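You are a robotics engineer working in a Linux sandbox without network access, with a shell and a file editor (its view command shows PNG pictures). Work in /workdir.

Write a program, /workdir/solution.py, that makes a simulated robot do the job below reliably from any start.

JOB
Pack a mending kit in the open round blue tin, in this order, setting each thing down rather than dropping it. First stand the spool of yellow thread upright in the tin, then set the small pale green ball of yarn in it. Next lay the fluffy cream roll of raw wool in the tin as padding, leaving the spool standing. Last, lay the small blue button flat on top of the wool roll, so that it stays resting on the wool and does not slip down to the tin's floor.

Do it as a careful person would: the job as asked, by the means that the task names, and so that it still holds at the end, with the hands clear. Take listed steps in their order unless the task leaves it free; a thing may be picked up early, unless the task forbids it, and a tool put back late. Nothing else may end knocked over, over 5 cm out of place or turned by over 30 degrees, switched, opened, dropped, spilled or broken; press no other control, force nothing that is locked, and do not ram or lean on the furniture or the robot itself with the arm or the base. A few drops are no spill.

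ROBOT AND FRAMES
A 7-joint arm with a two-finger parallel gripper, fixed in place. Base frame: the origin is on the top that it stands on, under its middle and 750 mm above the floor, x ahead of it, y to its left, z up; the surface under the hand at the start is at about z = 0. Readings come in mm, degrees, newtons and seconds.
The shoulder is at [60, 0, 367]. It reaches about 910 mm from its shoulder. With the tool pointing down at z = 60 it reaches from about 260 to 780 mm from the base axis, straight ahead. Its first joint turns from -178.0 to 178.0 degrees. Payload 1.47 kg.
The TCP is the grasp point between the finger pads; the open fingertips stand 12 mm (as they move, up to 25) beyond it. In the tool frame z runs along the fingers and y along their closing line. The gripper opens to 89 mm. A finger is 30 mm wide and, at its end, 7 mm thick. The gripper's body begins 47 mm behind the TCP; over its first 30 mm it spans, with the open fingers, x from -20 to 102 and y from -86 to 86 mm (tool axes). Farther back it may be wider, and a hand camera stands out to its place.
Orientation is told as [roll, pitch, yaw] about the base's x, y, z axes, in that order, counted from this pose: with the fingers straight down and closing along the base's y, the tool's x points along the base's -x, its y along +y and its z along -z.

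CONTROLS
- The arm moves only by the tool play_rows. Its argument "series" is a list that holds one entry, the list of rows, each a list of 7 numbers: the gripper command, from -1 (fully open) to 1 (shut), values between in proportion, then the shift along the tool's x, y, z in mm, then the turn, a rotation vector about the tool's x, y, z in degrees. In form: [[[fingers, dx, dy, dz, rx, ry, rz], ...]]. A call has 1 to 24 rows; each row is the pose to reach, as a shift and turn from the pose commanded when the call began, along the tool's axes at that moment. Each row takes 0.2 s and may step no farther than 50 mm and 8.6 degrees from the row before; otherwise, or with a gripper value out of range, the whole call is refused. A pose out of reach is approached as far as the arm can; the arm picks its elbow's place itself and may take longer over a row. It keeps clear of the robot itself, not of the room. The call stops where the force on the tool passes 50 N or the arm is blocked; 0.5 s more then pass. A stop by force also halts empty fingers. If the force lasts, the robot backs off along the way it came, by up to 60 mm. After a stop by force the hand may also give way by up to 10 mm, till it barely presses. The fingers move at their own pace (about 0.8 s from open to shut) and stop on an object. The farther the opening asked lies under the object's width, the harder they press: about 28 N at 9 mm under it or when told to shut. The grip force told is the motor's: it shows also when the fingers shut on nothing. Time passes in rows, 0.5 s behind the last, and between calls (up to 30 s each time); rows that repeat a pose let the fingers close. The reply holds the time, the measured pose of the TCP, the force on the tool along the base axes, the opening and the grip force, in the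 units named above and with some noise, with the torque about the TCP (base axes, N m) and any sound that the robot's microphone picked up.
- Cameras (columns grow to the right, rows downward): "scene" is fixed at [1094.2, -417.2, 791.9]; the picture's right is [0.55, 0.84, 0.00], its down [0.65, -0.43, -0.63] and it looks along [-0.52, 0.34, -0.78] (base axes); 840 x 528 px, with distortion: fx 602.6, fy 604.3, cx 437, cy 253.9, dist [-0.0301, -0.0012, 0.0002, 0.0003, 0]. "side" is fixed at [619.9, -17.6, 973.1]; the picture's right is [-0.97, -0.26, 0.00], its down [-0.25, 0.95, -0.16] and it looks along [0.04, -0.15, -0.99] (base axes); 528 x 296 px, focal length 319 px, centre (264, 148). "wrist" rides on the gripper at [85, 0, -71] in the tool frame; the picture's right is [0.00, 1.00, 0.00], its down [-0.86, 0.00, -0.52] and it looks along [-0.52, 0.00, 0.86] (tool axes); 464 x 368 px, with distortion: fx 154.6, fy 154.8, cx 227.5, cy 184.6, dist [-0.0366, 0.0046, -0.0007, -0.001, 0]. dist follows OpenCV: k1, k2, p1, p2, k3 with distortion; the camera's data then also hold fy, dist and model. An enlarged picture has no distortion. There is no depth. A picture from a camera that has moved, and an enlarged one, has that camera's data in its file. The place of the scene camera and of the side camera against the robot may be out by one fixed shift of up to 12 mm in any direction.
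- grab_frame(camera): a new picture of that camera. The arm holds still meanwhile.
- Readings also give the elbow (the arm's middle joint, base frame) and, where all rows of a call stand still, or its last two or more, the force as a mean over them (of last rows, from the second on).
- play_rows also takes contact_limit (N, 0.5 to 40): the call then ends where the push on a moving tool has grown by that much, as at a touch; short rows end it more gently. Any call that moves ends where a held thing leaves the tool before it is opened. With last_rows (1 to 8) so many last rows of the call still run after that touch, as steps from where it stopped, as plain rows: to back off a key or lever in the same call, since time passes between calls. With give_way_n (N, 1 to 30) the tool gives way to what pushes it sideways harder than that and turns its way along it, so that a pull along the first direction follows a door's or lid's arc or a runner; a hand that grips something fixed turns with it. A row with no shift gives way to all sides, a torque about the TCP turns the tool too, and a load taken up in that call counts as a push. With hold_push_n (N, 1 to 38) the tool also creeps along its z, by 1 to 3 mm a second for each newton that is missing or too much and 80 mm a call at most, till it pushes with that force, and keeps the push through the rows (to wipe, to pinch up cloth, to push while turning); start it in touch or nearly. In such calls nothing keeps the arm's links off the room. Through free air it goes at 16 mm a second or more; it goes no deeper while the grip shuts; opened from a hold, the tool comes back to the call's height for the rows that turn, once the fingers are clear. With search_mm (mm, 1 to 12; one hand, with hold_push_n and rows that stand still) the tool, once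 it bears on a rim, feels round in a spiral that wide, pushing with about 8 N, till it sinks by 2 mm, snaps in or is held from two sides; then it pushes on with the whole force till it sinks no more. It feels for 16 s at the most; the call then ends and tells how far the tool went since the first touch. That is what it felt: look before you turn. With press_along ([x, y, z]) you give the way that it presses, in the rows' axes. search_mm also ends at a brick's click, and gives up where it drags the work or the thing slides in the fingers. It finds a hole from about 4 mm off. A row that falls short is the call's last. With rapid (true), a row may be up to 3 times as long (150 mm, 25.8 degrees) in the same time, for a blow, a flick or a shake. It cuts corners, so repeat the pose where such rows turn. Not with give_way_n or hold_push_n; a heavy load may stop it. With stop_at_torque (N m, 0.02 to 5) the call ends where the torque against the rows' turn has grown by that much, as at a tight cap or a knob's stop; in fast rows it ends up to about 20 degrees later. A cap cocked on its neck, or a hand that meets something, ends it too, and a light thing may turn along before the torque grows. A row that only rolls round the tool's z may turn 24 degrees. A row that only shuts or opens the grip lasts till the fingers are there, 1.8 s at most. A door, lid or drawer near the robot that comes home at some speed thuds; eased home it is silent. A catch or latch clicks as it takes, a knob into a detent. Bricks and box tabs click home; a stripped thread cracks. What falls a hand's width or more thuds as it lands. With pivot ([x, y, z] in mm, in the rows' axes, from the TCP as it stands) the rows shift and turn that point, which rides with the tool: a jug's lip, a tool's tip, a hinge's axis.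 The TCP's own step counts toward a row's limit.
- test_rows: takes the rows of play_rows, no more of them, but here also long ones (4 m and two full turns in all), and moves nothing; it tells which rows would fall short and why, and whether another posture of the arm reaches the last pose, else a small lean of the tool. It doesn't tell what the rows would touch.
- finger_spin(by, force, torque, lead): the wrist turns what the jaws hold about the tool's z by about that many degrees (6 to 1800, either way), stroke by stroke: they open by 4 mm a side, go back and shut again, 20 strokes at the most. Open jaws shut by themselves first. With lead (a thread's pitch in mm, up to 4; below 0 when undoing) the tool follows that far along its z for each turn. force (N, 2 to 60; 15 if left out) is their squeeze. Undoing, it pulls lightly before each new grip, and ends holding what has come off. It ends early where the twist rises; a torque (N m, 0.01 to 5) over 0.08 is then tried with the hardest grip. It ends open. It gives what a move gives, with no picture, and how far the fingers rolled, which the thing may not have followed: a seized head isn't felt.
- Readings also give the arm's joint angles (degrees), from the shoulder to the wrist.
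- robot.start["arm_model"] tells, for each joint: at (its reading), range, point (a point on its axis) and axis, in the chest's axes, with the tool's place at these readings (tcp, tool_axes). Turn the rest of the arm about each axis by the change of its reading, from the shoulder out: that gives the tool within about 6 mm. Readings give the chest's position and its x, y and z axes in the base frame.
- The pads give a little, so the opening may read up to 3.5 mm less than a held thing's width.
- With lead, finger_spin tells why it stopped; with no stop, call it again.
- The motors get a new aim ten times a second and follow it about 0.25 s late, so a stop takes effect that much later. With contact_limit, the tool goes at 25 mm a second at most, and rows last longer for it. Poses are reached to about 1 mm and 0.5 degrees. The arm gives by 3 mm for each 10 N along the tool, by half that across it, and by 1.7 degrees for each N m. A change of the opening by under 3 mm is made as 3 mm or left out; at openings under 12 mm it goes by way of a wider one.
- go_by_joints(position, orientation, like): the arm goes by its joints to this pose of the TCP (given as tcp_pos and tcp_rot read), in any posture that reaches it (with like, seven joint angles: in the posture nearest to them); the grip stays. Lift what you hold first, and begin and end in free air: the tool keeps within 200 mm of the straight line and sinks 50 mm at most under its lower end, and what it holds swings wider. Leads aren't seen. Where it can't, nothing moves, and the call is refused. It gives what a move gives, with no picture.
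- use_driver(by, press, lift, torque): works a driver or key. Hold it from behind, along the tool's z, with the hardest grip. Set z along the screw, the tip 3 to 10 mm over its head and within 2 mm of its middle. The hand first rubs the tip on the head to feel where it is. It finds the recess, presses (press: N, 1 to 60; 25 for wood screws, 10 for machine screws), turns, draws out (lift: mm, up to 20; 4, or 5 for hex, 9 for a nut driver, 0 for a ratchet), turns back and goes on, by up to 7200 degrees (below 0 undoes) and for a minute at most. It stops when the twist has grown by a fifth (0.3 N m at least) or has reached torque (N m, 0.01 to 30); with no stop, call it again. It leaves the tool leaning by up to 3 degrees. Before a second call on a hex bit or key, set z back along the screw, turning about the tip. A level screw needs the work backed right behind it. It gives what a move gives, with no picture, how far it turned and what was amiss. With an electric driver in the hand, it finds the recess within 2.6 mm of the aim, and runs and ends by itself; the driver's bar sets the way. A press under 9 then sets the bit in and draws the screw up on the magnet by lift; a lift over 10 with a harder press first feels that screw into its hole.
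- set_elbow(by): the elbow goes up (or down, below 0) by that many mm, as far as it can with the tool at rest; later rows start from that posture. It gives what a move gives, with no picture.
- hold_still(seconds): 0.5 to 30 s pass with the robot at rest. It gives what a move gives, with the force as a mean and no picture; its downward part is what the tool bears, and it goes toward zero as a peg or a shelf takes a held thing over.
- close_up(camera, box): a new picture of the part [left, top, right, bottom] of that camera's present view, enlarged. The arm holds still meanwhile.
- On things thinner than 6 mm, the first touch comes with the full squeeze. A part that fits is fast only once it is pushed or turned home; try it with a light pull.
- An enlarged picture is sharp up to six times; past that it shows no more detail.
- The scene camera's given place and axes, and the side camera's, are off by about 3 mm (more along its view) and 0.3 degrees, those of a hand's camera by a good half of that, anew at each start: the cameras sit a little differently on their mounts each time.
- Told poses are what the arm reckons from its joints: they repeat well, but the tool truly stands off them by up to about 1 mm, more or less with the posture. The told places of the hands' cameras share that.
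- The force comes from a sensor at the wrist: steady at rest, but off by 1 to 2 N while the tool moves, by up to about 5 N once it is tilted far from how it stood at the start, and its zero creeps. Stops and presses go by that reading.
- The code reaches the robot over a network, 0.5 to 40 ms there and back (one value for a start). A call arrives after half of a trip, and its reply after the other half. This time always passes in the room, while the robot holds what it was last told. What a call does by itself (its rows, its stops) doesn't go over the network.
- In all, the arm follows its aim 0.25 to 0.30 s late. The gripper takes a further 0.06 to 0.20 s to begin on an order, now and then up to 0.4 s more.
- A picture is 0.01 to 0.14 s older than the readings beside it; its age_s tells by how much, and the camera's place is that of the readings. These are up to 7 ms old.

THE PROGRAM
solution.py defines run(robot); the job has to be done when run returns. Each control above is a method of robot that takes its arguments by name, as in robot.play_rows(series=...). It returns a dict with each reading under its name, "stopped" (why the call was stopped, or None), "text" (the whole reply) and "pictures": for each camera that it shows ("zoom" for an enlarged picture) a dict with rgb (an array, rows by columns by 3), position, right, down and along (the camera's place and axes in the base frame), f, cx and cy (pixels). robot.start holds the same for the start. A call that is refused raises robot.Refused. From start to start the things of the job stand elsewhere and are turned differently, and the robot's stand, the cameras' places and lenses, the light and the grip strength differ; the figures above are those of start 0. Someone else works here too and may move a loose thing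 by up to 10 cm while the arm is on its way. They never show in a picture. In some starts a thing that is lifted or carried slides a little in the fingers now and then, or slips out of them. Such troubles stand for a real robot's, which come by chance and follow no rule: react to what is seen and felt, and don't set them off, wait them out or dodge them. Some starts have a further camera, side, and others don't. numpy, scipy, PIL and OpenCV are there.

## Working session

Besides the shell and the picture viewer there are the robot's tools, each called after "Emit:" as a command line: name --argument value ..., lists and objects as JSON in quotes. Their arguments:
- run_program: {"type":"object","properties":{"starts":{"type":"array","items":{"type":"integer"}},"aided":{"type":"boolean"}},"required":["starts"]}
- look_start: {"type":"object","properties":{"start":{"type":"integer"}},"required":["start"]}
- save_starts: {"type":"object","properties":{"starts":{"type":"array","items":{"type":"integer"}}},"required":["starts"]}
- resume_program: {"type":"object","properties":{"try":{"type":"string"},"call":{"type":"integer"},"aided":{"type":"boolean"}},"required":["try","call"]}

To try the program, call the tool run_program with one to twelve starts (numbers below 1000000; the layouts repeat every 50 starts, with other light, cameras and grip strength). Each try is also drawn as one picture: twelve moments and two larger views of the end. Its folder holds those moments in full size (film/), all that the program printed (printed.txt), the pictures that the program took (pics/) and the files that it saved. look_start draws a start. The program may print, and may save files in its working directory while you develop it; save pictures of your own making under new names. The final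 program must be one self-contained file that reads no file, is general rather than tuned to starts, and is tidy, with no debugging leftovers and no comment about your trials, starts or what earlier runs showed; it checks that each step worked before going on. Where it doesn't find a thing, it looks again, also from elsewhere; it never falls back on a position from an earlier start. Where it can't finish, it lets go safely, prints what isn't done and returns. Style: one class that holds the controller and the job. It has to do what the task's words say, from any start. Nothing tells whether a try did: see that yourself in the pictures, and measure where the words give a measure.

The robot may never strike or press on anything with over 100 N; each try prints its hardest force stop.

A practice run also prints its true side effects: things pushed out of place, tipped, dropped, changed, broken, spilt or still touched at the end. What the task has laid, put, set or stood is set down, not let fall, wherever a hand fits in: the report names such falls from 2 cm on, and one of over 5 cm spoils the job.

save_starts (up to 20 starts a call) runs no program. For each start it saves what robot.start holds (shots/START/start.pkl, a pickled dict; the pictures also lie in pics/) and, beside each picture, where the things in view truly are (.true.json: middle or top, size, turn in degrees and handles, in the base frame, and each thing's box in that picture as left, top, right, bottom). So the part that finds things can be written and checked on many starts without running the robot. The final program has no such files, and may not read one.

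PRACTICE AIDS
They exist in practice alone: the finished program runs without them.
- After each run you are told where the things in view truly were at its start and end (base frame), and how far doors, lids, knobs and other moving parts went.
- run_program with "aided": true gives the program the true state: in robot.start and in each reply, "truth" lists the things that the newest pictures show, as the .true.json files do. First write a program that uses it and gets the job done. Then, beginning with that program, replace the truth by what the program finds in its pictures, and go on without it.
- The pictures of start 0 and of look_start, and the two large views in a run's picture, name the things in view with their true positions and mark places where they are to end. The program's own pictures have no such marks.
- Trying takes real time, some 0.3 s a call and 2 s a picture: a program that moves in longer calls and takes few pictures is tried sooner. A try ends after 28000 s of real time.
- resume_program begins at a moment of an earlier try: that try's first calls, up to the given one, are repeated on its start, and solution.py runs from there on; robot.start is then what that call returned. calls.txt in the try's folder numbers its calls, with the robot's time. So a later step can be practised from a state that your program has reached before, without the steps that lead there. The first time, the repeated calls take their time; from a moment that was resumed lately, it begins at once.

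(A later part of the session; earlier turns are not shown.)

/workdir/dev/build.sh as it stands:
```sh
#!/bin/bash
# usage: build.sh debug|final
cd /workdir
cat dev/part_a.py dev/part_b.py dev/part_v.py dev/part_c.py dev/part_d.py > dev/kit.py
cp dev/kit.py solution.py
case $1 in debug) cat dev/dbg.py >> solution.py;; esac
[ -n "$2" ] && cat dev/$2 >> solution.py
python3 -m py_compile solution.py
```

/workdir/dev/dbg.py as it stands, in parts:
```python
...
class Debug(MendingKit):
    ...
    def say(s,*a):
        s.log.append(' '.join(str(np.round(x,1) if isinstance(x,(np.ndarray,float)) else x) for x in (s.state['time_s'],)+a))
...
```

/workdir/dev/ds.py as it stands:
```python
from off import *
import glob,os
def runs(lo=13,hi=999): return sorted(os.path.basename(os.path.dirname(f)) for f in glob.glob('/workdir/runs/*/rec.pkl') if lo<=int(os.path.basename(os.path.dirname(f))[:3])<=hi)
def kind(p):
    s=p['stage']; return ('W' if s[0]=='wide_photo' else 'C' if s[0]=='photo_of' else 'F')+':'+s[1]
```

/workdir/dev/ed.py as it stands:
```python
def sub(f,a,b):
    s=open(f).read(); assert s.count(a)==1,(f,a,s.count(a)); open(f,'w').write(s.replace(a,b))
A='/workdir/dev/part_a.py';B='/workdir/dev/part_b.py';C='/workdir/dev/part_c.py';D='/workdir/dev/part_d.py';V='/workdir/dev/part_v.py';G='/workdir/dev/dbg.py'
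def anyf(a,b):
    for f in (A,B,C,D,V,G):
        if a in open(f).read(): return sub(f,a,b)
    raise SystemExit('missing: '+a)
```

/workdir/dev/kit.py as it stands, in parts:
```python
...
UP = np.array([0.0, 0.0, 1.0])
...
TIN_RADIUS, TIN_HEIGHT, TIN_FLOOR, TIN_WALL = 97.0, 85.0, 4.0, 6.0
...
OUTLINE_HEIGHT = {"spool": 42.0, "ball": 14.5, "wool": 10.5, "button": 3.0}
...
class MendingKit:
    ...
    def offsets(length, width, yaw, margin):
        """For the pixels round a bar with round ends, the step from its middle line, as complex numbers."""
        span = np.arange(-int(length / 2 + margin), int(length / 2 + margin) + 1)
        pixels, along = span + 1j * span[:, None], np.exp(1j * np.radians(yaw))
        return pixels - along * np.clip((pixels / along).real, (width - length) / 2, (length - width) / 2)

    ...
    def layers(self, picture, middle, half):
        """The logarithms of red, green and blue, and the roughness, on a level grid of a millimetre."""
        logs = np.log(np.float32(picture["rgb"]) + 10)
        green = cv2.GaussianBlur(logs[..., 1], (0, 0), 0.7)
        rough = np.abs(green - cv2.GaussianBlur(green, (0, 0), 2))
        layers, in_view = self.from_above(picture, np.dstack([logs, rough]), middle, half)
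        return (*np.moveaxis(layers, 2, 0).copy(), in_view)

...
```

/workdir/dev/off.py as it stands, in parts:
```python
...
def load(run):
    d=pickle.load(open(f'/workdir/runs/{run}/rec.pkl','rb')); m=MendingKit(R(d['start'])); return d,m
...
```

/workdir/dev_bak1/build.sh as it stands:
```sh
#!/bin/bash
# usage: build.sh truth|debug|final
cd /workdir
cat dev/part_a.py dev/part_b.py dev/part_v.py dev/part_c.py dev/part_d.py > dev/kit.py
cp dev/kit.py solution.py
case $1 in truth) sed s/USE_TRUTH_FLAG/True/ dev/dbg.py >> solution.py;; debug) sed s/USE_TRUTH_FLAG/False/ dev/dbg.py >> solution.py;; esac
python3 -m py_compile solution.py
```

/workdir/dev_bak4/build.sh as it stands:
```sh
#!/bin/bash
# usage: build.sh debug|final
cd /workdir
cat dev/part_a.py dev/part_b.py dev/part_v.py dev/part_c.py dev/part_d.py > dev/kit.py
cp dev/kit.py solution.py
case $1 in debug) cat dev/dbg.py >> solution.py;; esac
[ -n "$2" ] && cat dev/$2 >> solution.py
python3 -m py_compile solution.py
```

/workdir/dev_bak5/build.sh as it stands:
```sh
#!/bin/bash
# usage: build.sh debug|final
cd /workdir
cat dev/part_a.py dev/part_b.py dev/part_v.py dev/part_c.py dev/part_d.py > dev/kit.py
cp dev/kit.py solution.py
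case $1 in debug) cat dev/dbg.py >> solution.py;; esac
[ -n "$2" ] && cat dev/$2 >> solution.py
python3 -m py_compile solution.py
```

```bash
cd /workdir/dev && python3 - <<'E'
from ed import *
anyf('''OUTLINE_HEIGHT = {"spool": 42.0, "ball": 14.5, "wool": 10.5, "button": 3.0}
''','''OUTLINE_HEIGHT = {"spool": 42.0, "ball": 14.5, "wool": 10.5, "button": 3.0}
# The colour of the tin's inside in plain light: the logarithms of red, green and blue, less that of green.
TIN_COLOUR = np.array([0.14, 0.0, -0.14])
''')
anyf('''        self.lens_error = np.zeros(2)
''','''        self.lens_error = np.zeros(2)
        self.tint = np.zeros(3)
''')
anyf('''        """The logarithms of red, green and blue, and the roughness, on a level grid of a millimetre."""
        logs = np.log(np.float32(picture["rgb"]) + 10)
''','''        """The logarithms of red, green and blue, and the roughness, on a level grid of a millimetre."""
        logs = np.float32(np.log(picture["rgb"] + 10.0) - self.tint)
''')
anyf("np.abs(green - blue) + 2 * np.abs(red - green), 1.0, 0.7)","np.abs(green - blue) + 2 * np.abs(red - green - 0.04), 1.0, 0.7)")
anyf('''    def true_up_camera(self):''','''    def true_up_colours(self):
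        """Measure the tint of the light and the camera on the tin's grey inside."""
        colour = np.median(self.layers(self.overview, self.tin + TIN_HEIGHT * UP, 60)[:3], axis=(1, 2))
        self.tint = colour - colour[1] - TIN_COLOUR

    def true_up_camera(self):''')
anyf('''            self.true_up_camera()
''','''            self.true_up_colours()
            self.true_up_camera()
''')
anyf("s.say('  lens error',s.lens_error)","s.say('  lens error',s.lens_error,'tint',100*s.tint)")
E
./build.sh debug && cat > w11.py <<'E'
# all four matchers on recorded pictures, with and without the tint
from ds import *
from multiprocessing import Pool
import re
cv2.setNumThreads(1)
W={o['run']:o for o in pickle.load(open('w7.pkl','rb'))}
def ev(m,name,p,near,reach,t,tint):
    r=[]
    for m.tint in (np.zeros(3),tint):
        *L,iv=m.layers(p,near+OUTLINE_HEIGHT[name]*UP,reach+55); off=m.offsets(0,0,0,reach+55)
        s=np.max(getattr(m,'match_'+name)(*L),0)*iv*(np.abs(off)<=reach)
        dist=np.abs(off)*0+999 if t is None else np.abs(off-complex(*(t-near)[:2]))
        r.append((float((s*(dist<14)).max()),float((s*(dist>(50 if name=='wool' else 30))).max())))
    return r
def one(run):
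    d,m=load(run); log=open(f'/workdir/runs/{run}/log.txt').read(); P=d['pics']; out=[]
    m.tin=tin=np.r_[np.float64(re.findall(r'tin pic \S+ 20 \[\s*([-\d.]+)\s+([-\d.]+)',log)).mean(0),0]; m.overview=P[0]; m.true_up_colours(); tint=m.tint
    for n in ('wool','button'):
        maps=[c for c in d['calls'] if c[0]=='map' and c[1]==n]
        put=re.findall(r'([\d.]+) PUT %s True \[\s*([-\d.]+)\s+([-\d.]+)\s+([-\d.]+)'%n,log)
        if len(maps)!=1 or len(put)!=1: continue
        t=maps[0][2]['at']; i=maps[0][3]; q=np.float64(put[0][1:])
        if n=='button': out.append((run,n,'over',ev(m,n,P[0],tin,350,t,tint)))
        out.append((run,n,'mid',ev(m,n,P[i],t,60 if n=='wool' else 130,t,tint))); out.append((run,n,'close',ev(m,n,P[i+1],t,20,t,tint)))
        I=[p for p in P if kind(p)=='C:inspect' and 'time' in p]
        for p in I[-3:] if n=='wool' else I[-2:]:
            there=p['time']>float(put[0][0]); out.append((run,n,'tin' if there else 'absent',ev(m,n,p,tin+q[2]*UP,80,q if there else None,tint)))
    return out
if __name__=='__main__':
    with Pool(2) as P: res=sum(P.map(one,list(W),1),[])
    for n in ('wool','button'):
      for k in ('over','mid','close','tin','absent'):
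        for v in (0,1):
            a=np.array([r[v] for _,nn,kk,r in res if kk==k and nn==n])
            if len(a): print(n,'%-7s %-6s n %3d true'%(k,v,len(a)),np.percentile(a[:,0],[0,1,3,10,50]).round(2),'false',np.percentile(a[:,1],[50,90,97,100]).round(2))
E
OMP_NUM_THREADS=1 timeout 578 python3 w11.py
```

```text
(no output)
```

```bash
cd /workdir/dev && (OMP_NUM_THREADS=1 timeout 2400 python3 w11.py > o1.txt 2>&1; cat o1.txt)
```

```text
Still running in the background as job /tmp/bash_jobs.1000/5ba14f114c25 (pid 12612).
```

```bash
cat /workdir/dev/o1.txt
```

```text
wool mid     0      n 124 true [0.49 0.52 0.53 0.56 0.68] false [0.06 0.12 0.14 0.17]
wool mid     1      n 124 true [0.49 0.52 0.53 0.56 0.67] false [0.06 0.12 0.14 0.17]
wool close   0      n 124 true [0.63 0.64 0.65 0.67 0.71] false [0. 0. 0. 0.]
wool close   1      n 124 true [0.63 0.65 0.65 0.67 0.71] false [0. 0. 0. 0.]
wool tin     0      n 249 true [0.45 0.47 0.49 0.51 0.57] false [0.27 0.31 0.33 0.35]
wool tin     1      n 249 true [0.45 0.47 0.49 0.51 0.57] false [0.27 0.31 0.33 0.35]
wool absent  0      n 123 true [0. 0. 0. 0. 0.] false [0.31 0.34 0.35 0.39]
wool absent  1      n 123 true [0. 0. 0. 0. 0.] false [0.31 0.34 0.35 0.38]
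button over    0      n 106 true [0.   0.01 0.06 0.79 0.82] false [0.39 0.42 0.44 0.49]
button over    1      n 106 true [0.01 0.01 0.05 0.79 0.82] false [0.39 0.42 0.42 0.44]
button mid     0      n 106 true [0.79 0.82 0.82 0.83 0.85] false [0.06 0.33 0.38 0.46]
button mid     1      n 106 true [0.79 0.82 0.82 0.83 0.85] false [0.08 0.33 0.38 0.46]
button close   0      n 106 true [0.84 0.87 0.87 0.88 0.89] false [-0.  0. -0.  0.]
button close   1      n 106 true [0.84 0.87 0.87 0.88 0.89] false [-0.  0. -0.  0.]
button tin     0      n 106 true [0.8  0.8  0.8  0.82 0.84] false [0.07 0.12 0.16 0.22]
button tin     1      n 106 true [0.8  0.8  0.8  0.82 0.84] false [0.07 0.11 0.14 0.21]
button absent  0      n 106 true [ 0.  0.  0. -0.  0.] false [0.07 0.12 0.17 0.22]
button absent  1      n 106 true [ 0.  0.  0. -0.  0.] false [0.07 0.11 0.14 0.26]
```

```bash
cd /workdir; ls; ls dev; cat dev/build.sh; wc -l solution.py dev/part_*.py
```

```text
__pycache__
dev
dev_bak1
dev_bak2
dev_bak3
dev_bak4
dev_bak5
dev_bak6
pics
runs
shots
solution.py
start0
base.py
build.sh
cache.pkl
cache.py
cache2.pkl
cache2.py
core.py
dbg.py
ds.py
e1.py
e2.py
e3.py
e4.py
e5.py
e6.py
e7.py
ed.py
errs.py
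exp1.py
exp10.py
exp11.py
exp2.py
exp3.py
exp4.py
exp5.py
exp6.py
exp7.py
exp8.py
exp9.py
geo.py
grips.pkl
intin.pkl
kit.py
kit_before.py
lg.sh
m1.png
m2.png
mont.py
o1.txt
o2.txt
off.py
part_a.py
part_b.py
part_c.py
part_d.py
part_v.py
show.py
showv.py
st1.py
st2.py
st3.py
summ.py
t1.py
t2.py
t3.py
t4.py
v1.py
v2.py
v3.py
v4.py
v5.py
w1.py
w10.py
w11.py
w2.py
w3.pkl
w3.py
w3_old.pkl
w4.py
w5.pkl
w5.py
w6.py
w7.pkl
w7.py
w8.py
w9.pkl
w9.py
wool.pkl
x1.py
x2.py
x3.py
x4.py
x5.py
x6.py
x7.py
x8.py
x9.py
y1.py
y2.py
y3.py
y4.py
y5.py
y6.py
y7.py
yel.pkl
z1.py
z10.py
z11.py
z12.py
z13.py
z14.py
z15.py
z16.py
z2.py
z3.py
z4.py
z5.py
z5_ball.pkl
z5_button.pkl
z5_spool.pkl
z5_wool.pkl
z6.py
z7.py
z8.py
z9.py
#!/bin/bash
# usage: build.sh debug|final
cd /workdir
cat dev/part_a.py dev/part_b.py dev/part_v.py dev/part_c.py dev/part_d.py > dev/kit.py
cp dev/kit.py solution.py
case $1 in debug) cat dev/dbg.py >> solution.py;; esac
[ -n "$2" ] && cat dev/$2 >> solution.py
python3 -m py_compile solution.py
  1004 solution.py
   323 dev/part_a.py
   102 dev/part_b.py
    88 dev/part_c.py
   267 dev/part_d.py
   141 dev/part_v.py
  1925 total
```

Emit:
run_program --starts '[308,258]' --aided true

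```text
start 308: the program ran to its end; ended at 371 s after 187 calls; force stops 0; side effects: none; picture: runs/053_start308/film.png
truly, at the start (base frame, mm): thread spool middle [657.0, 457.0, 22.0], turned 156.0 degrees; bobbin tin middle [420.0, 430.0, 43.0], turned 0.0 degrees; small green yarn ball middle [272.0, 649.0, 14.0]; roll of raw wool middle [654.0, 172.0, 11.0], turned -96.0 degrees; button middle [417.0, 251.0, 2.0], turned 54.0 degrees; waxing sponge middle [470.0, 290.0, 14.0]; wide shed stick middle [385.0, 195.0, 4.0], turned 0.0 degrees; sanding block middle [320.0, 290.0, 15.0], turned 4.0 degrees; thread spool middle [590.0, 435.0, 22.0], turned 0.0 degrees
truly, at the end (base frame, mm): thread spool middle [376.0, 461.0, 26.0], turned -42.0 degrees; bobbin tin middle [420.0, 430.0, 43.0], turned 0.0 degrees; small green yarn ball middle [458.0, 387.0, 18.0]; roll of raw wool middle [448.0, 445.0, 15.0], turned -130.0 degrees; button middle [451.0, 445.0, 27.0], turned 68.0 degrees; sanding block middle [320.0, 290.0, 15.0], turned 4.0 degrees; wide shed stick middle [385.0, 195.0, 4.0], turned 0.0 degrees; waxing sponge middle [470.0, 290.0, 14.0]; warp thread middle [78.0, 425.0, 23.0]; warp thread middle [73.0, 426.0, 23.0]; warp thread middle [67.0, 428.0, 23.0]; warp thread middle [63.0, 429.0, 23.0]; white skein middle [318.0, 597.0, 19.0]; warp thread middle [57.0, 430.0, 23.0]; thread spool middle [590.0, 435.0, 22.0], turned 0.0 degrees; warp thread middle [52.0, 432.0, 23.0]
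truly, parts that move: licker-in roller turns from 0 (shut) to 360 (open) degrees: 0 at the start, 0 to 0 on the way, 0 at the end; drum carder crank turns from 0 (shut) to 360 (open) degrees: 0 at the start, 0 to 0 on the way, 0 at the end

start 258: the program ran to its end; ended at 378 s after 187 calls; force stops 0; side effects: none; picture: runs/053_start258/film.png
truly, at the start (base frame, mm): thread spool middle [657.0, 457.0, 22.0], turned 156.0 degrees; bobbin tin middle [420.0, 430.0, 43.0], turned 0.0 degrees; small green yarn ball middle [272.0, 649.0, 14.0]; roll of raw wool middle [654.0, 172.0, 11.0], turned -96.0 degrees; button middle [417.0, 251.0, 2.0], turned 54.0 degrees; wide shed stick middle [385.0, 195.0, 4.0], turned 0.0 degrees; sanding block middle [320.0, 290.0, 15.0], turned 4.0 degrees; waxing sponge middle [470.0, 290.0, 14.0]
truly, at the end (base frame, mm): thread spool middle [371.0, 463.0, 26.0], turned -42.0 degrees; bobbin tin middle [420.0, 430.0, 43.0], turned 0.0 degrees; small green yarn ball middle [456.0, 387.0, 18.0]; roll of raw wool middle [430.0, 445.0, 15.0], turned -145.0 degrees; button middle [433.0, 449.0, 27.0], turned 54.0 degrees; sanding block middle [320.0, 290.0, 15.0], turned 4.0 degrees; wide shed stick middle [385.0, 195.0, 4.0], turned 0.0 degrees; waxing sponge middle [470.0, 290.0, 14.0]; warp thread middle [78.0, 425.0, 23.0]; warp thread middle [73.0, 426.0, 23.0]; warp thread middle [67.0, 428.0, 23.0]; warp thread middle [63.0, 429.0, 23.0]; white skein middle [318.0, 597.0, 19.0]; warp thread middle [57.0, 430.0, 23.0]; warp thread middle [52.0, 432.0, 23.0]; thread spool middle [590.0, 435.0, 22.0], turned 0.0 degrees
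truly, parts that move: licker-in roller turns from 0 (shut) to 360 (open) degrees: 0 at the start, 0 to 0 on the way, 0 at the end; drum carder crank turns from 0 (shut) to 360 (open) degrees: 0 at the start, 0 to 0 on the way, 0 at the end
```

```bash
cd /workdir; cat dev/kit.py | sed -n 1,470p
```

```text
"""Pack a mending kit into the blue tin: spool, yarn ball, wool roll, and a button on the wool.

Lengths are in mm and angles in degrees, in the base frame. Things are found in the hand camera's
pictures, and what stands around them is measured by stereo. Each grip and each way down is the one
that keeps a model of the hand clearest of it. Things are set down by touch and checked by sight.
"""
import contextlib
import itertools

import cv2
import numpy as np
from scipy.spatial import KDTree
from scipy.spatial.transform import Rotation

UP = np.array([0.0, 0.0, 1.0])
LEVEL = np.array([1.0, 1.0, 0.0])

# The robot: the tool's axes with the fingers down, the lens in those axes, and the arm's measures.
DOWN_AXES = np.diag([-1.0, 1.0, -1.0])
LENS, LENS_TILT = np.array([85.0, 0.0, -71.0]), 31.2
SHOULDER = np.array([60.0, 0.0, 367.0])
ARM_LENGTH, WRIST_BACK, WRIST_SIDE = 648.0, 246.8, 76.0
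FULL_GAP = 88.8
# The height of the TCP between places, and the heights of the lens for looking down.
SAFE_HEIGHT, VIEW_HEIGHT, SEARCH_HEIGHT, SURVEY_HEIGHT = 250.0, 350.0, 420.0, 470.0

# The tin; the things' length, width and height, and the finger gaps at which each one is held.
TIN_RADIUS, TIN_HEIGHT, TIN_FLOOR, TIN_WALL = 97.0, 85.0, 4.0, 6.0
SIZE = {"spool": (28, 28, 43), "ball": (37, 37, 29), "wool": (84, 39, 21), "button": (22, 22, 4)}
HELD_GAP = {"spool": (20, 32), "ball": (18, 33), "wool": (29, 52), "button": (19.5, 25)}
# The gap asked for on the button: a full squeeze on its thin rim could shoot it out of the fingers.
BUTTON_PINCH = 18.0
STEPS = {"spool": "stand the yellow spool in the tin", "ball": "set the green yarn ball in the tin",
         "wool": "lay the wool roll in the tin", "button": "lay the blue button on the wool"}
# Seeing them: the score of a sure match, and the height of the outline that is matched.
LIKENESS = {"spool": 0.85, "ball": 0.66, "wool": 0.58, "button": 0.62}
OUTLINE_HEIGHT = {"spool": 42.0, "ball": 14.5, "wool": 10.5, "button": 3.0}
# The colour of the tin's inside in plain light: the logarithms of red, green and blue, less that of green.
TIN_COLOUR = np.array([0.14, 0.0, -0.14])
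# Taking them: the hand's tilts, and for each thing the least one that keeps the camera off the table.
TILTS = (-48, -45, -42, -38, -33, -28, -23, -18, -12, -6, 0, 6, 12, 18, 24, 28, 32, 36, 39, 42, 45, 48, 51, 54)
LEAST_TILT = {"spool": -48, "ball": -18, "button": -33}
# Where each thing best lies, and where to search, from the tin's middle: away from the robot, and to its left.
BEST_SPOT = {"spool": (-5, 58), "ball": (-10, -54), "wool": (20, 0)}
SEARCH_SPOTS = ((0, 0), (190, -60), (50, -220), (90, 200), (-130, -320), (210, -240), (250, 120), (-130, -120),
                (-130, 150), (-130, 320))


class MendingKit:
    """The arm's controller, its eyes and the packing job."""

    def __init__(self, robot):
        self.robot = robot
        self.state = robot.start
        self.grip = -1.0
        self.lens_error = np.zeros(2)
        self.tint = np.zeros(3)
        self.overview = None
        self.tin = None
        self.last_seen = {}
        self.failed_grips = []
        self.packed = {}
        self.clutter = np.empty((0, 3))
        self.held = None
        self.way = None

    # ------------------------------------------------------------------ geometry

    @staticmethod
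    def unit(angle):
        return np.array([np.cos(np.radians(angle)), np.sin(np.radians(angle)), 0.0])

    @staticmethod
    def heading(vector):
        return np.degrees(np.arctan2(vector[1], vector[0]))

    @staticmethod
    def apart(one, other):
        """The level distance between two points, or from many points to one."""
        return np.hypot(*(one - other).T[:2])

    @staticmethod
    def wrapped(angle):
        return (angle + 180) % 360 - 180

    def in_tin(self, point):
        return self.apart(point, self.tin) < TIN_RADIUS

    def outward(self, point):
        """The heading from the shoulder to a point."""
        return self.heading(point - SHOULDER)

    def facing(self, point):
        """The heading along which to look at a point: outward, but aslant where the arm has no room behind it."""
        out = self.outward(point)
        return out + np.copysign(np.interp(self.apart(point, SHOULDER), (440, 550), (55, 0)), out)

    def beside(self, point, heading, ahead, left):
        """The place on the table some way beyond a point and to its left, as seen along a heading."""
        return point * LEVEL + ahead * self.unit(heading) + left * self.unit(heading + 90)

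    @staticmethod
    def leaned(yaw, lean):
        """Tool axes with the camera on the side `yaw` and the fingers leaning toward the vector `lean`."""
        level = Rotation.from_euler("z", yaw + 180, degrees=True)
        return (Rotation.from_rotvec([lean[1], -lean[0], 0], degrees=True) * level).as_matrix() @ DOWN_AXES

    def tilted(self, yaw, tilt, sideways=0.0):
        """Tool axes tilted about the closing line; a positive tilt lifts the camera."""
        return self.leaned(yaw, tilt * self.unit(yaw) + sideways * self.unit(yaw + 90))

    def yaw_and_lean(self, axes):
        """The inverse of `leaned`."""
        lean = self.unit(self.heading(axes[:, 2])) * np.degrees(np.arccos(np.clip(-axes[2, 2], -1, 1)))
        return self.heading(Rotation.from_rotvec([-lean[1], lean[0], 0], degrees=True).apply(axes[:, 0])), lean

    @staticmethod
    def wrist(point, axes):
        """Where the wrist joint is when the TCP is at a pose."""
        back = point - WRIST_BACK * axes[:, 2]
        out = back - SHOULDER
        out -= (out @ axes[:, 2]) * axes[:, 2]
        return back - WRIST_SIDE * out / np.linalg.norm(out)

    def spare_reach(self, point, axes):
        """How much farther the arm could stretch at this pose; below zero where it is out of reach."""
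        span = np.linalg.norm(self.wrist(point, axes) - SHOULDER)
        return min(ARM_LENGTH - span, span - 200)

    # ------------------------------------------------------------------ motion

    def pose(self):
        turn = Rotation.from_euler("xyz", self.state["tcp_rot"], degrees=True)
        return np.array(self.state["tcp_pos"], float), turn.as_matrix() @ DOWN_AXES

    def play(self, path, **options):
        """Run through up to 24 poses; False if the call was stopped or fell short."""
        start, axes = self.pose()
        rows = [[self.grip, *axes.T @ (point - start), *Rotation.from_matrix(axes.T @ turned).as_rotvec(degrees=True)]
                for point, turned in path]
        self.state = self.robot.play_rows(series=[np.array(rows).tolist()], **options)
        return not self.state["stopped"] and "out of reach" not in self.state["text"]

    def route(self, begin, end, step):
        """Poses on a straight line, rolling the way that the last joint has room for."""
        (start, now), (target, axes) = begin, end
        (yaw, lean), (end_yaw, end_lean) = self.yaw_and_lean(now), self.yaw_and_lean(axes)
        roll = self.state["joint angles"][6] + self.wrapped(self.outward(target) - self.outward(start))
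        turn = self.wrapped(end_yaw - yaw)
        turn = min((turn - 360, turn, turn + 360), key=lambda t: abs(roll - t) + 0.2 * abs(t))
        count = int(max(np.linalg.norm(target - start) / step, (abs(turn) + np.linalg.norm(end_lean - lean)) / 7)) + 1
        return [(start + s * (target - start), self.leaned(yaw + s * turn, lean + s * (end_lean - lean)))
                for s in np.linspace(0, 1, count + 1)[1:]]

    def move(self, target, axes=None, step=40.0, rest=0, **options):
        """Go straight to a pose and stay for `rest` rows; False if stopped."""
        path = self.route(self.pose(), (target, self.pose()[1] if axes is None else axes), step)
        path += path[-1:] * rest
        return all(self.play(path[k:k + 24], **options) for k in range(0, len(path), 24))

    @staticmethod
    def on_way(way, height):
        """The point of a way in at some height."""
        return np.array([np.interp(height, way["corners"][:, 2], values) for values in way["corners"].T])

    def follow(self, height, step=20.0, rest=0, **options):
        """Go up or down the present way in to some height; False if stopped."""
        now = self.pose()[0][2]
        low, high = sorted((now, height))
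        corners = [c for c in self.way["corners"] if low + 2 < c[2] < high - 2][::1 if height > now else -1]
        return (all(self.move(corner, self.way["axes"], step, **options) for corner in corners)
                and self.move(self.on_way(self.way, height), self.way["axes"], step, rest, **options))

    def rise(self):
        """Bring the hand above everything on the table, leaving the way it came in."""
        if self.way and not self.follow(SAFE_HEIGHT):
            self.follow(SAFE_HEIGHT)
        self.way = None
        point = self.pose()[0]
        if point[2] < SAFE_HEIGHT - 15:
            self.move(point * LEVEL + SAFE_HEIGHT * UP)

    def twisted(self):
        return abs(self.state["joint angles"][2]) > 55

    def unwind(self):
        """Undo a twisted posture, which would cost the arm its reach, where the upper arm stands upright."""
        if self.twisted():
            out = self.outward(self.pose()[0])
            self.move(SHOULDER * LEVEL + 440 * self.unit(out) + 290 * UP, self.tilted(out, 0))
            self.state = self.robot.set_elbow(by=300)
            with contextlib.suppress(self.robot.Refused):
                self.state = self.robot.go_by_joints(position=self.state["tcp_pos"], orientation=self.state["tcp_rot"],
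                                                     like=[out, 0, 0, 125, 0, 55, 0])

    def travel(self, point, axes):
        """Go to a pose above everything on the table, anew if the arm arrives twisted; False if stopped."""
        self.rise()
        for _ in range(2):
            self.unwind()
            arrived = self.move(point, axes, rest=3)
            if arrived and not self.twisted():
                break
        return arrived

    def set_gap(self, gap):
        self.grip = float(np.clip(1 - 2 * gap / FULL_GAP, -1, 1))

    def fingers(self, gap):
        self.set_gap(gap)
        self.play([self.pose()] * 3)

    def touch_down(self, point, axes, beyond):
        """Sink to where a touch is expected, and up to `beyond` farther; the height of the touch, or None."""
        last = self.pose()[0][2]
        while not self.move(point - beyond * UP, axes, step=0.8, contact_limit=2.0):
            height = self.pose()[0][2]
            if height < point[2] + 2 or height > last - 1:
                return height
            last = height
        return None

    # ------------------------------------------------------------------ room for the hand

    @staticmethod
    def tip(gap):
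        """How far the fingertips stand beyond the TCP."""
        return np.sqrt(55.0 ** 2 - (gap / 2 - 8.9) ** 2) - 30

    def hand(self, gap):
        """Rounded boxes (middle, half size, radius, in tool axes) that cover the hand's half at y > 0."""
        side, tip = gap / 2, self.tip(gap)
        hinge, knuckle = np.array([side + 11, tip - 46]), np.array([44.5 + 0.44 * gap, -41 - 0.27 * gap])
        finger = [[0, side + 3.5, tip - 19, 15, 3.5, 19, 0], [0, side + 9.5, tip - 27, 8, 3.5, 19, 0],
                  [0, side + 6, tip - 56, 8, 5, 10, 6], [0, knuckle[0] - 8, knuckle[1] - 14, 2, 5, 14, 5]]
        link = [[0, *(hinge + share * (knuckle - hinge)), 2, 2, 2, 5] for share in (0.25, 0.5, 0.75)]
        body = [[0, 0, -70, 16, 41, 14, 10], [0, 0, -115, 17, 33, 25, 18], [0, 0, -205, 0, 0, 45, 44],
                [-43, 0, -105, 12, 19, 25, 0]]
        camera = [[91, 0, -81, 5, 4, 5, 11]] + [[x, 0, z, 0, 0, 0, 11] for x, z in ((72, -95), (55, -107), (40, -118))]
        return np.array(finger + link + body + camera, np.float32)

    def clearance(self, point, axes, parts, cloud):
        """The least distance, up to 20, from the hand's parts and the wrist to the cloud's points."""
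        if not len(cloud) or cloud[:, 2].max() < point[2] - 60:
            return 20.0
        local = ((cloud - point) @ axes).astype(np.float32).T
        local[1] = np.abs(local[1])
        near = local[:, (local[0] > -85) & (local[0] < 128) & (local[1] < 105) & (local[2] < 85)]
        least = min(20.0, np.linalg.norm(cloud - self.wrist(point, axes), axis=1).min() - 55)
        if near.size:
            out = np.abs(near[None] - parts[:, :3, None]) - parts[:, 3:6, None]
            gaps = np.sqrt((np.maximum(out, 0) ** 2).sum(1)) + np.minimum(out.max(1), 0) - parts[:, 6:]
            least = min(least, gaps.min())
        return float(least)

    def crowding(self, points, axes, parts, clouds, budget=np.inf):
        """A cost for coming near the low and the tall obstacles, counted up to a budget, and the least clearance."""
        low = tall = 20.0
        for point in points:
            low = min(low, self.clearance(point, axes, parts, clouds[0]))
            tall = min(tall, self.clearance(point, axes, parts, clouds[1]))
            cost = max(0, 9 - low) ** 2 / 6 + max(0, 16 - tall) ** 2 / 8
            if cost > budget:
                break
        return cost, min(low, tall)

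    def circle(self, centre, radius, levels):
        angles = np.arange(0, 360, 280 / radius)
        return np.array([centre * LEVEL + radius * self.unit(a) + z * UP for a in angles for z in levels])

    def outline(self, name, thing):
        """Points on a known thing's surface."""
        length, width, height = SIZE[name]
        levels = thing["at"][2] + height * np.array([0.3, 0.65, 1])
        return np.vstack([self.circle(thing["at"] + shift * self.unit(thing["yaw"]), width / 2, levels)
                          for shift in np.arange(width - length, length - width + 1, 15) / 2])

    def obstacles(self, without=None):
        """The points that the hand has to keep off, and those to give a wider berth: tall things and the spool."""
        wall = [self.circle(self.tin, TIN_RADIUS - inset, np.linspace(5, TIN_HEIGHT, 9)) for inset in (TIN_WALL, 0)]
        inside = {name: self.outline(name, thing) for name, thing in self.packed.items() if name != without}
        spool = inside.pop("spool", np.empty((0, 3)))
        outside = self.clutter[self.apart(self.clutter, self.tin) > TIN_RADIUS + 7]
        tall = outside[:, 2] >= 60
        return np.vstack([*wall, outside[~tall], *inside.values()]), np.vstack([outside[tall], spool])

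    def ways(self, point, axes):
        """Ways out from a pose (up, aside or back, and up again), as their cost and their corners."""
        yaw = self.yaw_and_lean(axes)[0]
        legs = [(40, -axes[:, 2]), (14, -axes[:, 2])]
        legs += [(40, self.unit(yaw + side) + 0.3 * UP) for side in (180, 135, 225, 90, 270)]
        for length in (0, 35, 70, 120):
            for lift, direction in legs if length else legs[:1]:
                turn = point + lift * UP
                corner = turn + length * direction
                corners = np.array([point, turn, corner, corner * LEVEL + max(SAFE_HEIGHT, corner[2]) * UP])
                if min(self.spare_reach(c, axes) for c in corners) > 1:
                    yield self.apart(corner, point) / 100 + (40 - lift) / 50, corners

    def best_way(self, options, clouds, keep=40):
        """Of the options (cost, point, axes, parts, load), the cheapest one, with a way in to it."""
        ranked = []
        for option in sorted(options, key=lambda o: o["cost"]):
            if len(ranked) >= keep and option["cost"] > ranked[keep - 1]["total"]:
                break
            spare = self.spare_reach(option["point"], option["axes"])
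            if spare > 1:
                cost, least = self.crowding([option["point"]], option["axes"], option["parts"], clouds)
                ranked.append(dict(option, total=option["cost"] + cost + max(0, 10 - spare) ** 2 / 15, least=least))
                ranked.sort(key=lambda o: o["total"])
        best = dict(total=np.inf)
        for option in ranked[:keep]:
            parts = np.vstack([option["parts"], option["load"]])
            for detour, corners in self.ways(option["point"], option["axes"]):
                budget = 2 * (best["total"] - option["total"] - detour)
                if budget > 0:
                    points = np.vstack([np.linspace(a, b, int(np.linalg.norm(b - a) / 14) + 1, endpoint=False)
                                        for a, b in zip(corners[1:], corners[2:])])
                    cost, least = self.crowding(points, option["axes"], parts, clouds, budget)
                    if cost < budget:
                        best = dict(option, total=option["total"] + detour + cost / 2, corners=corners,
                                    least=min(least, option["least"]))
        return best if "corners" in best else None

    # ------------------------------------------------------------------ pictures and stereo

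    @staticmethod
    def plane_map(picture, height):
        """The homography from (x, y) at some height to a picture's pixels."""
        fx, fy = picture["f"], picture.get("fy", picture["f"])
        lens = np.array([[fx, 0, picture["cx"]], [0, fy, picture["cy"]], [0, 0, 1]])
        camera = lens @ np.array([picture["right"], picture["down"], picture["along"]])
        return np.column_stack([camera[:, :2], camera @ (height * UP - picture["position"])])

    def photo(self, box):
        """An enlarged picture from the hand camera, with the camera's place corrected."""
        picture = self.robot.close_up(camera="wrist", box=[int(side) for side in box])["pictures"]["zoom"]
        return dict(picture, position=picture["position"] - self.lens_error @ [picture["right"], picture["down"]])

    def wide_photo(self):
        """The part of the hand camera's view that the hand leaves free."""
        return self.photo((98, 0, 365, 215))

    def photo_of(self, point, radius):
        """A close-up that shows at least `radius` around a point."""
        camera = self.robot.start["pictures"]["wrist"]
        tcp, axes = self.pose()
        x, y, z = axes.T @ (point - tcp) - LENS
        sine, cosine = np.sin(np.radians(LENS_TILT)), np.cos(np.radians(LENS_TILT))
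        scale = camera["f"] / (z * cosine - x * sine)
        size = np.array(camera["rgb"].shape[1::-1])
        half = np.minimum(max(radius * scale, 31) * size / size[1], size / 2)
        middle = np.clip([camera["cx"] + y * scale, camera["cy"] - (x * cosine + z * sine) * scale], half, size - half)
        return self.photo(np.r_[middle - half, middle + half])

    def look_down(self, lens, yaw):
        """Bring the hand camera to a place, looking straight down, or as near to it as the arm reaches."""
        axes = self.tilted(yaw, LENS_TILT)
        point = lens - axes @ LENS
        while self.spare_reach(point, axes) < 15:
            point = point + 10 * self.unit(self.outward(point)) * (1 if self.apart(point, SHOULDER) < 550 else -1)
        if not self.travel(point, axes):
            raise RuntimeError("the arm was stopped on its way to a viewpoint")

    def heights(self, first, second, top):
        """The height of each pixel of the first picture, from a second one taken a step aside."""
        rows, columns = first["rgb"].shape[:2]
        warp = self.plane_map(second, 0) @ np.linalg.inv(self.plane_map(first, 0))
        other = cv2.warpPerspective(second["rgb"], warp, (columns, rows), flags=cv2.INTER_CUBIC | cv2.WARP_INVERSE_MAP)
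        base = np.array([first["right"], first["down"]]) @ (second["position"] - first["position"])
        quarters = round(self.heading(base) / 90)
        depth, scale = first["position"][2], first["f"] * np.linalg.norm(base)
        span = int((scale / (depth - top) - scale / depth + 6) / 16 + 1) * 16
        pair = [np.uint8(255 * (np.rot90(rgb, quarters) / 255) ** 0.6) for rgb in (first["rgb"], other)]
        pair = [cv2.copyMakeBorder(rgb, 0, 0, span, 8, cv2.BORDER_CONSTANT) for rgb in pair]
        matcher = cv2.StereoSGBM_create(-6, span, 3, P1=108, P2=864, disp12MaxDiff=1, preFilterCap=31,
                                        uniquenessRatio=8, speckleWindowSize=60, speckleRange=1,
                                        mode=cv2.STEREO_SGBM_MODE_HH)
        shift = np.rot90(matcher.compute(*pair)[:, span:-8], -quarters) / 16.0
        return np.where(shift >= -6, depth - scale / (shift + scale / depth), np.nan)

    def cloud(self, pictures, top, cell):
        """Points above the table on which two stereo pairs agree, one to a cell."""
        first = pictures[0]
        one, other = (self.heights(first, picture, top) for picture in pictures[1:])
        height = (one + other) / 2
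        solid = np.uint8((np.abs(one - other) < 10) & (np.minimum(one, other) > 5))
        speck = max(4, round(4.2 * first["f"] / first["position"][2]))
        rows, columns = np.nonzero(cv2.morphologyEx(solid, cv2.MORPH_OPEN, np.ones((speck, speck))))
        rays = (np.outer(columns - first["cx"], first["right"]) + np.outer(rows - first["cy"], first["down"])
                + first["f"] * first["along"])
        points = first["position"] + rays * ((height[rows, columns] - first["position"][2]) / rays[:, 2])[:, None]
        below = np.minimum(points[:, 2] / 3, 11)[:, None] * UP
        points = np.vstack([points, points - below, points - 2 * below])
        _, index, counts = np.unique(points // [cell, cell, 2 * cell], axis=0, return_inverse=True, return_counts=True)
        sums = np.column_stack([np.bincount(index.ravel(), values) for values in points.T])
        return (sums / counts[:, None])[counts > 4]

    def stereo_steps(self, picture, length):
        """Take the camera a step to the side of where it took a picture, and then a step behind it."""
        point, axes = self.pose()
        for aside in (picture["right"], picture["down"]):
            yield self.move(point + length * aside * LEVEL, axes, rest=3)

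    def tall_things(self, point):
        """Points on the tall things around a point, seen from high enough to have them all in view."""
        first = self.look_at(point, self.facing(point), 100, SURVEY_HEIGHT)
        points = self.cloud([first] + [self.wide_photo() for _ in self.stereo_steps(first, 48)], 260, 7)
        return points[(points[:, 2] > 90) & (self.apart(points, point) < 330)]

    def map_clutter(self, name, thing, wide, close):
        """Measure what stands around a thing, from near by and from high above."""
        wides, closes = [wide], [close]
        for _ in self.stereo_steps(close, 32):
            wides.append(self.wide_photo())
            closes.append(self.photo_of(thing["at"], 85))
        far, near = self.cloud(wides, 235, 6), self.cloud(closes, 100, 3)
        far_off, near_off = (np.maximum(self.apart(points, thing["at"]), points[:, 2]) for points in (far, near))
        points = np.vstack([far[(far_off > 60) & (far_off < 330)], near[near_off <= 62]])
        length, width, height = SIZE[name]
        along, across = (np.abs((points - thing["at"]) @ self.unit(thing["yaw"] + turn)) for turn in (0, 90))
        own = np.hypot(np.maximum(along - (length - width) / 2, 0), across) < width / 2 + (10 if name == "wool" else 6)
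        points = points[~own | (points[:, 2] > height + 25)]
        tall = self.tall_things(thing["at"])
        self.clutter = np.vstack([points, tall[KDTree(points).query(tall)[0] > 12]])

    # ------------------------------------------------------------------ finding things in a picture

    def from_above(self, picture, layers, middle, half, step=1.0):
        """A picture's layers on a level grid around a point (x to the right, y down), and what of it is in view."""
        grid = np.array([[step, 0, middle[0] - half], [0, step, middle[1] - half], [0, 0, 1]])
        warp, size = self.plane_map(picture, middle[2]) @ grid, (2 * round(half / step) + 1,) * 2
        fineness = step * picture["f"] / np.linalg.norm(middle - picture["position"])
        flags = cv2.INTER_LINEAR | cv2.WARP_INVERSE_MAP
        smooth = cv2.GaussianBlur(layers, (0, 0), max(0.4 * fineness, 0.3))
        in_view = cv2.warpPerspective(np.ones(layers.shape[:2], np.float32), warp, size, flags=flags) > 0.99
        rows, columns = np.ogrid[:size[0], :size[1]]
        in_view &= warp[2, 0] * columns + warp[2, 1] * rows + warp[2, 2] > 0
        return cv2.warpPerspective(smooth, warp, size, flags=flags, borderMode=cv2.BORDER_REPLICATE), in_view

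    @staticmethod
    def offsets(length, width, yaw, margin):
        """For the pixels round a bar with round ends, the step from its middle line, as complex numbers."""
        span = np.arange(-int(length / 2 + margin), int(length / 2 + margin) + 1)
        pixels, along = span + 1j * span[:, None], np.exp(1j * np.radians(yaw))
        return pixels - along * np.clip((pixels / along).real, (width - length) / 2, (length - width) / 2)

    def mean_in(self, layer, length, width, yaw=0.0):
        """The mean of a layer in a disc or a bar about each pixel."""
        inside = np.abs(self.offsets(length, width, yaw, 0)) <= width / 2
        return cv2.filter2D(layer, -1, inside / inside.sum())

    @staticmethod
    def slopes(layer, blur):
        """A layer's gradient, as complex numbers."""
        layer = cv2.GaussianBlur(layer, (0, 0), blur)
        return (cv2.Sobel(layer, -1, 1, 0) + 1j * cv2.Sobel(layer, -1, 0, 1)) / 8

    def outline_fit(self, slopes, faint, length, width, yaw=0.0, give=1.0, power=1):
        """The share of an outline about each pixel along which a layer falls off outward.

        With power 2 the slopes are squared ones, and an edge counts whichever way it falls.
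        """
        offsets = self.offsets(length, width, yaw, 3 * give)
        weights = np.exp(-((np.abs(offsets) - width / 2) / give) ** 2 / 2)
        kernel = weights / weights.sum() * np.exp(1j * power * np.angle(-offsets))
        field = slopes / (np.abs(slopes) + faint ** power)
        return sum(cv2.filter2D(np.float32(part(field)), -1, part(kernel), borderType=cv2.BORDER_CONSTANT)
                   for part in (np.real, np.imag))
```

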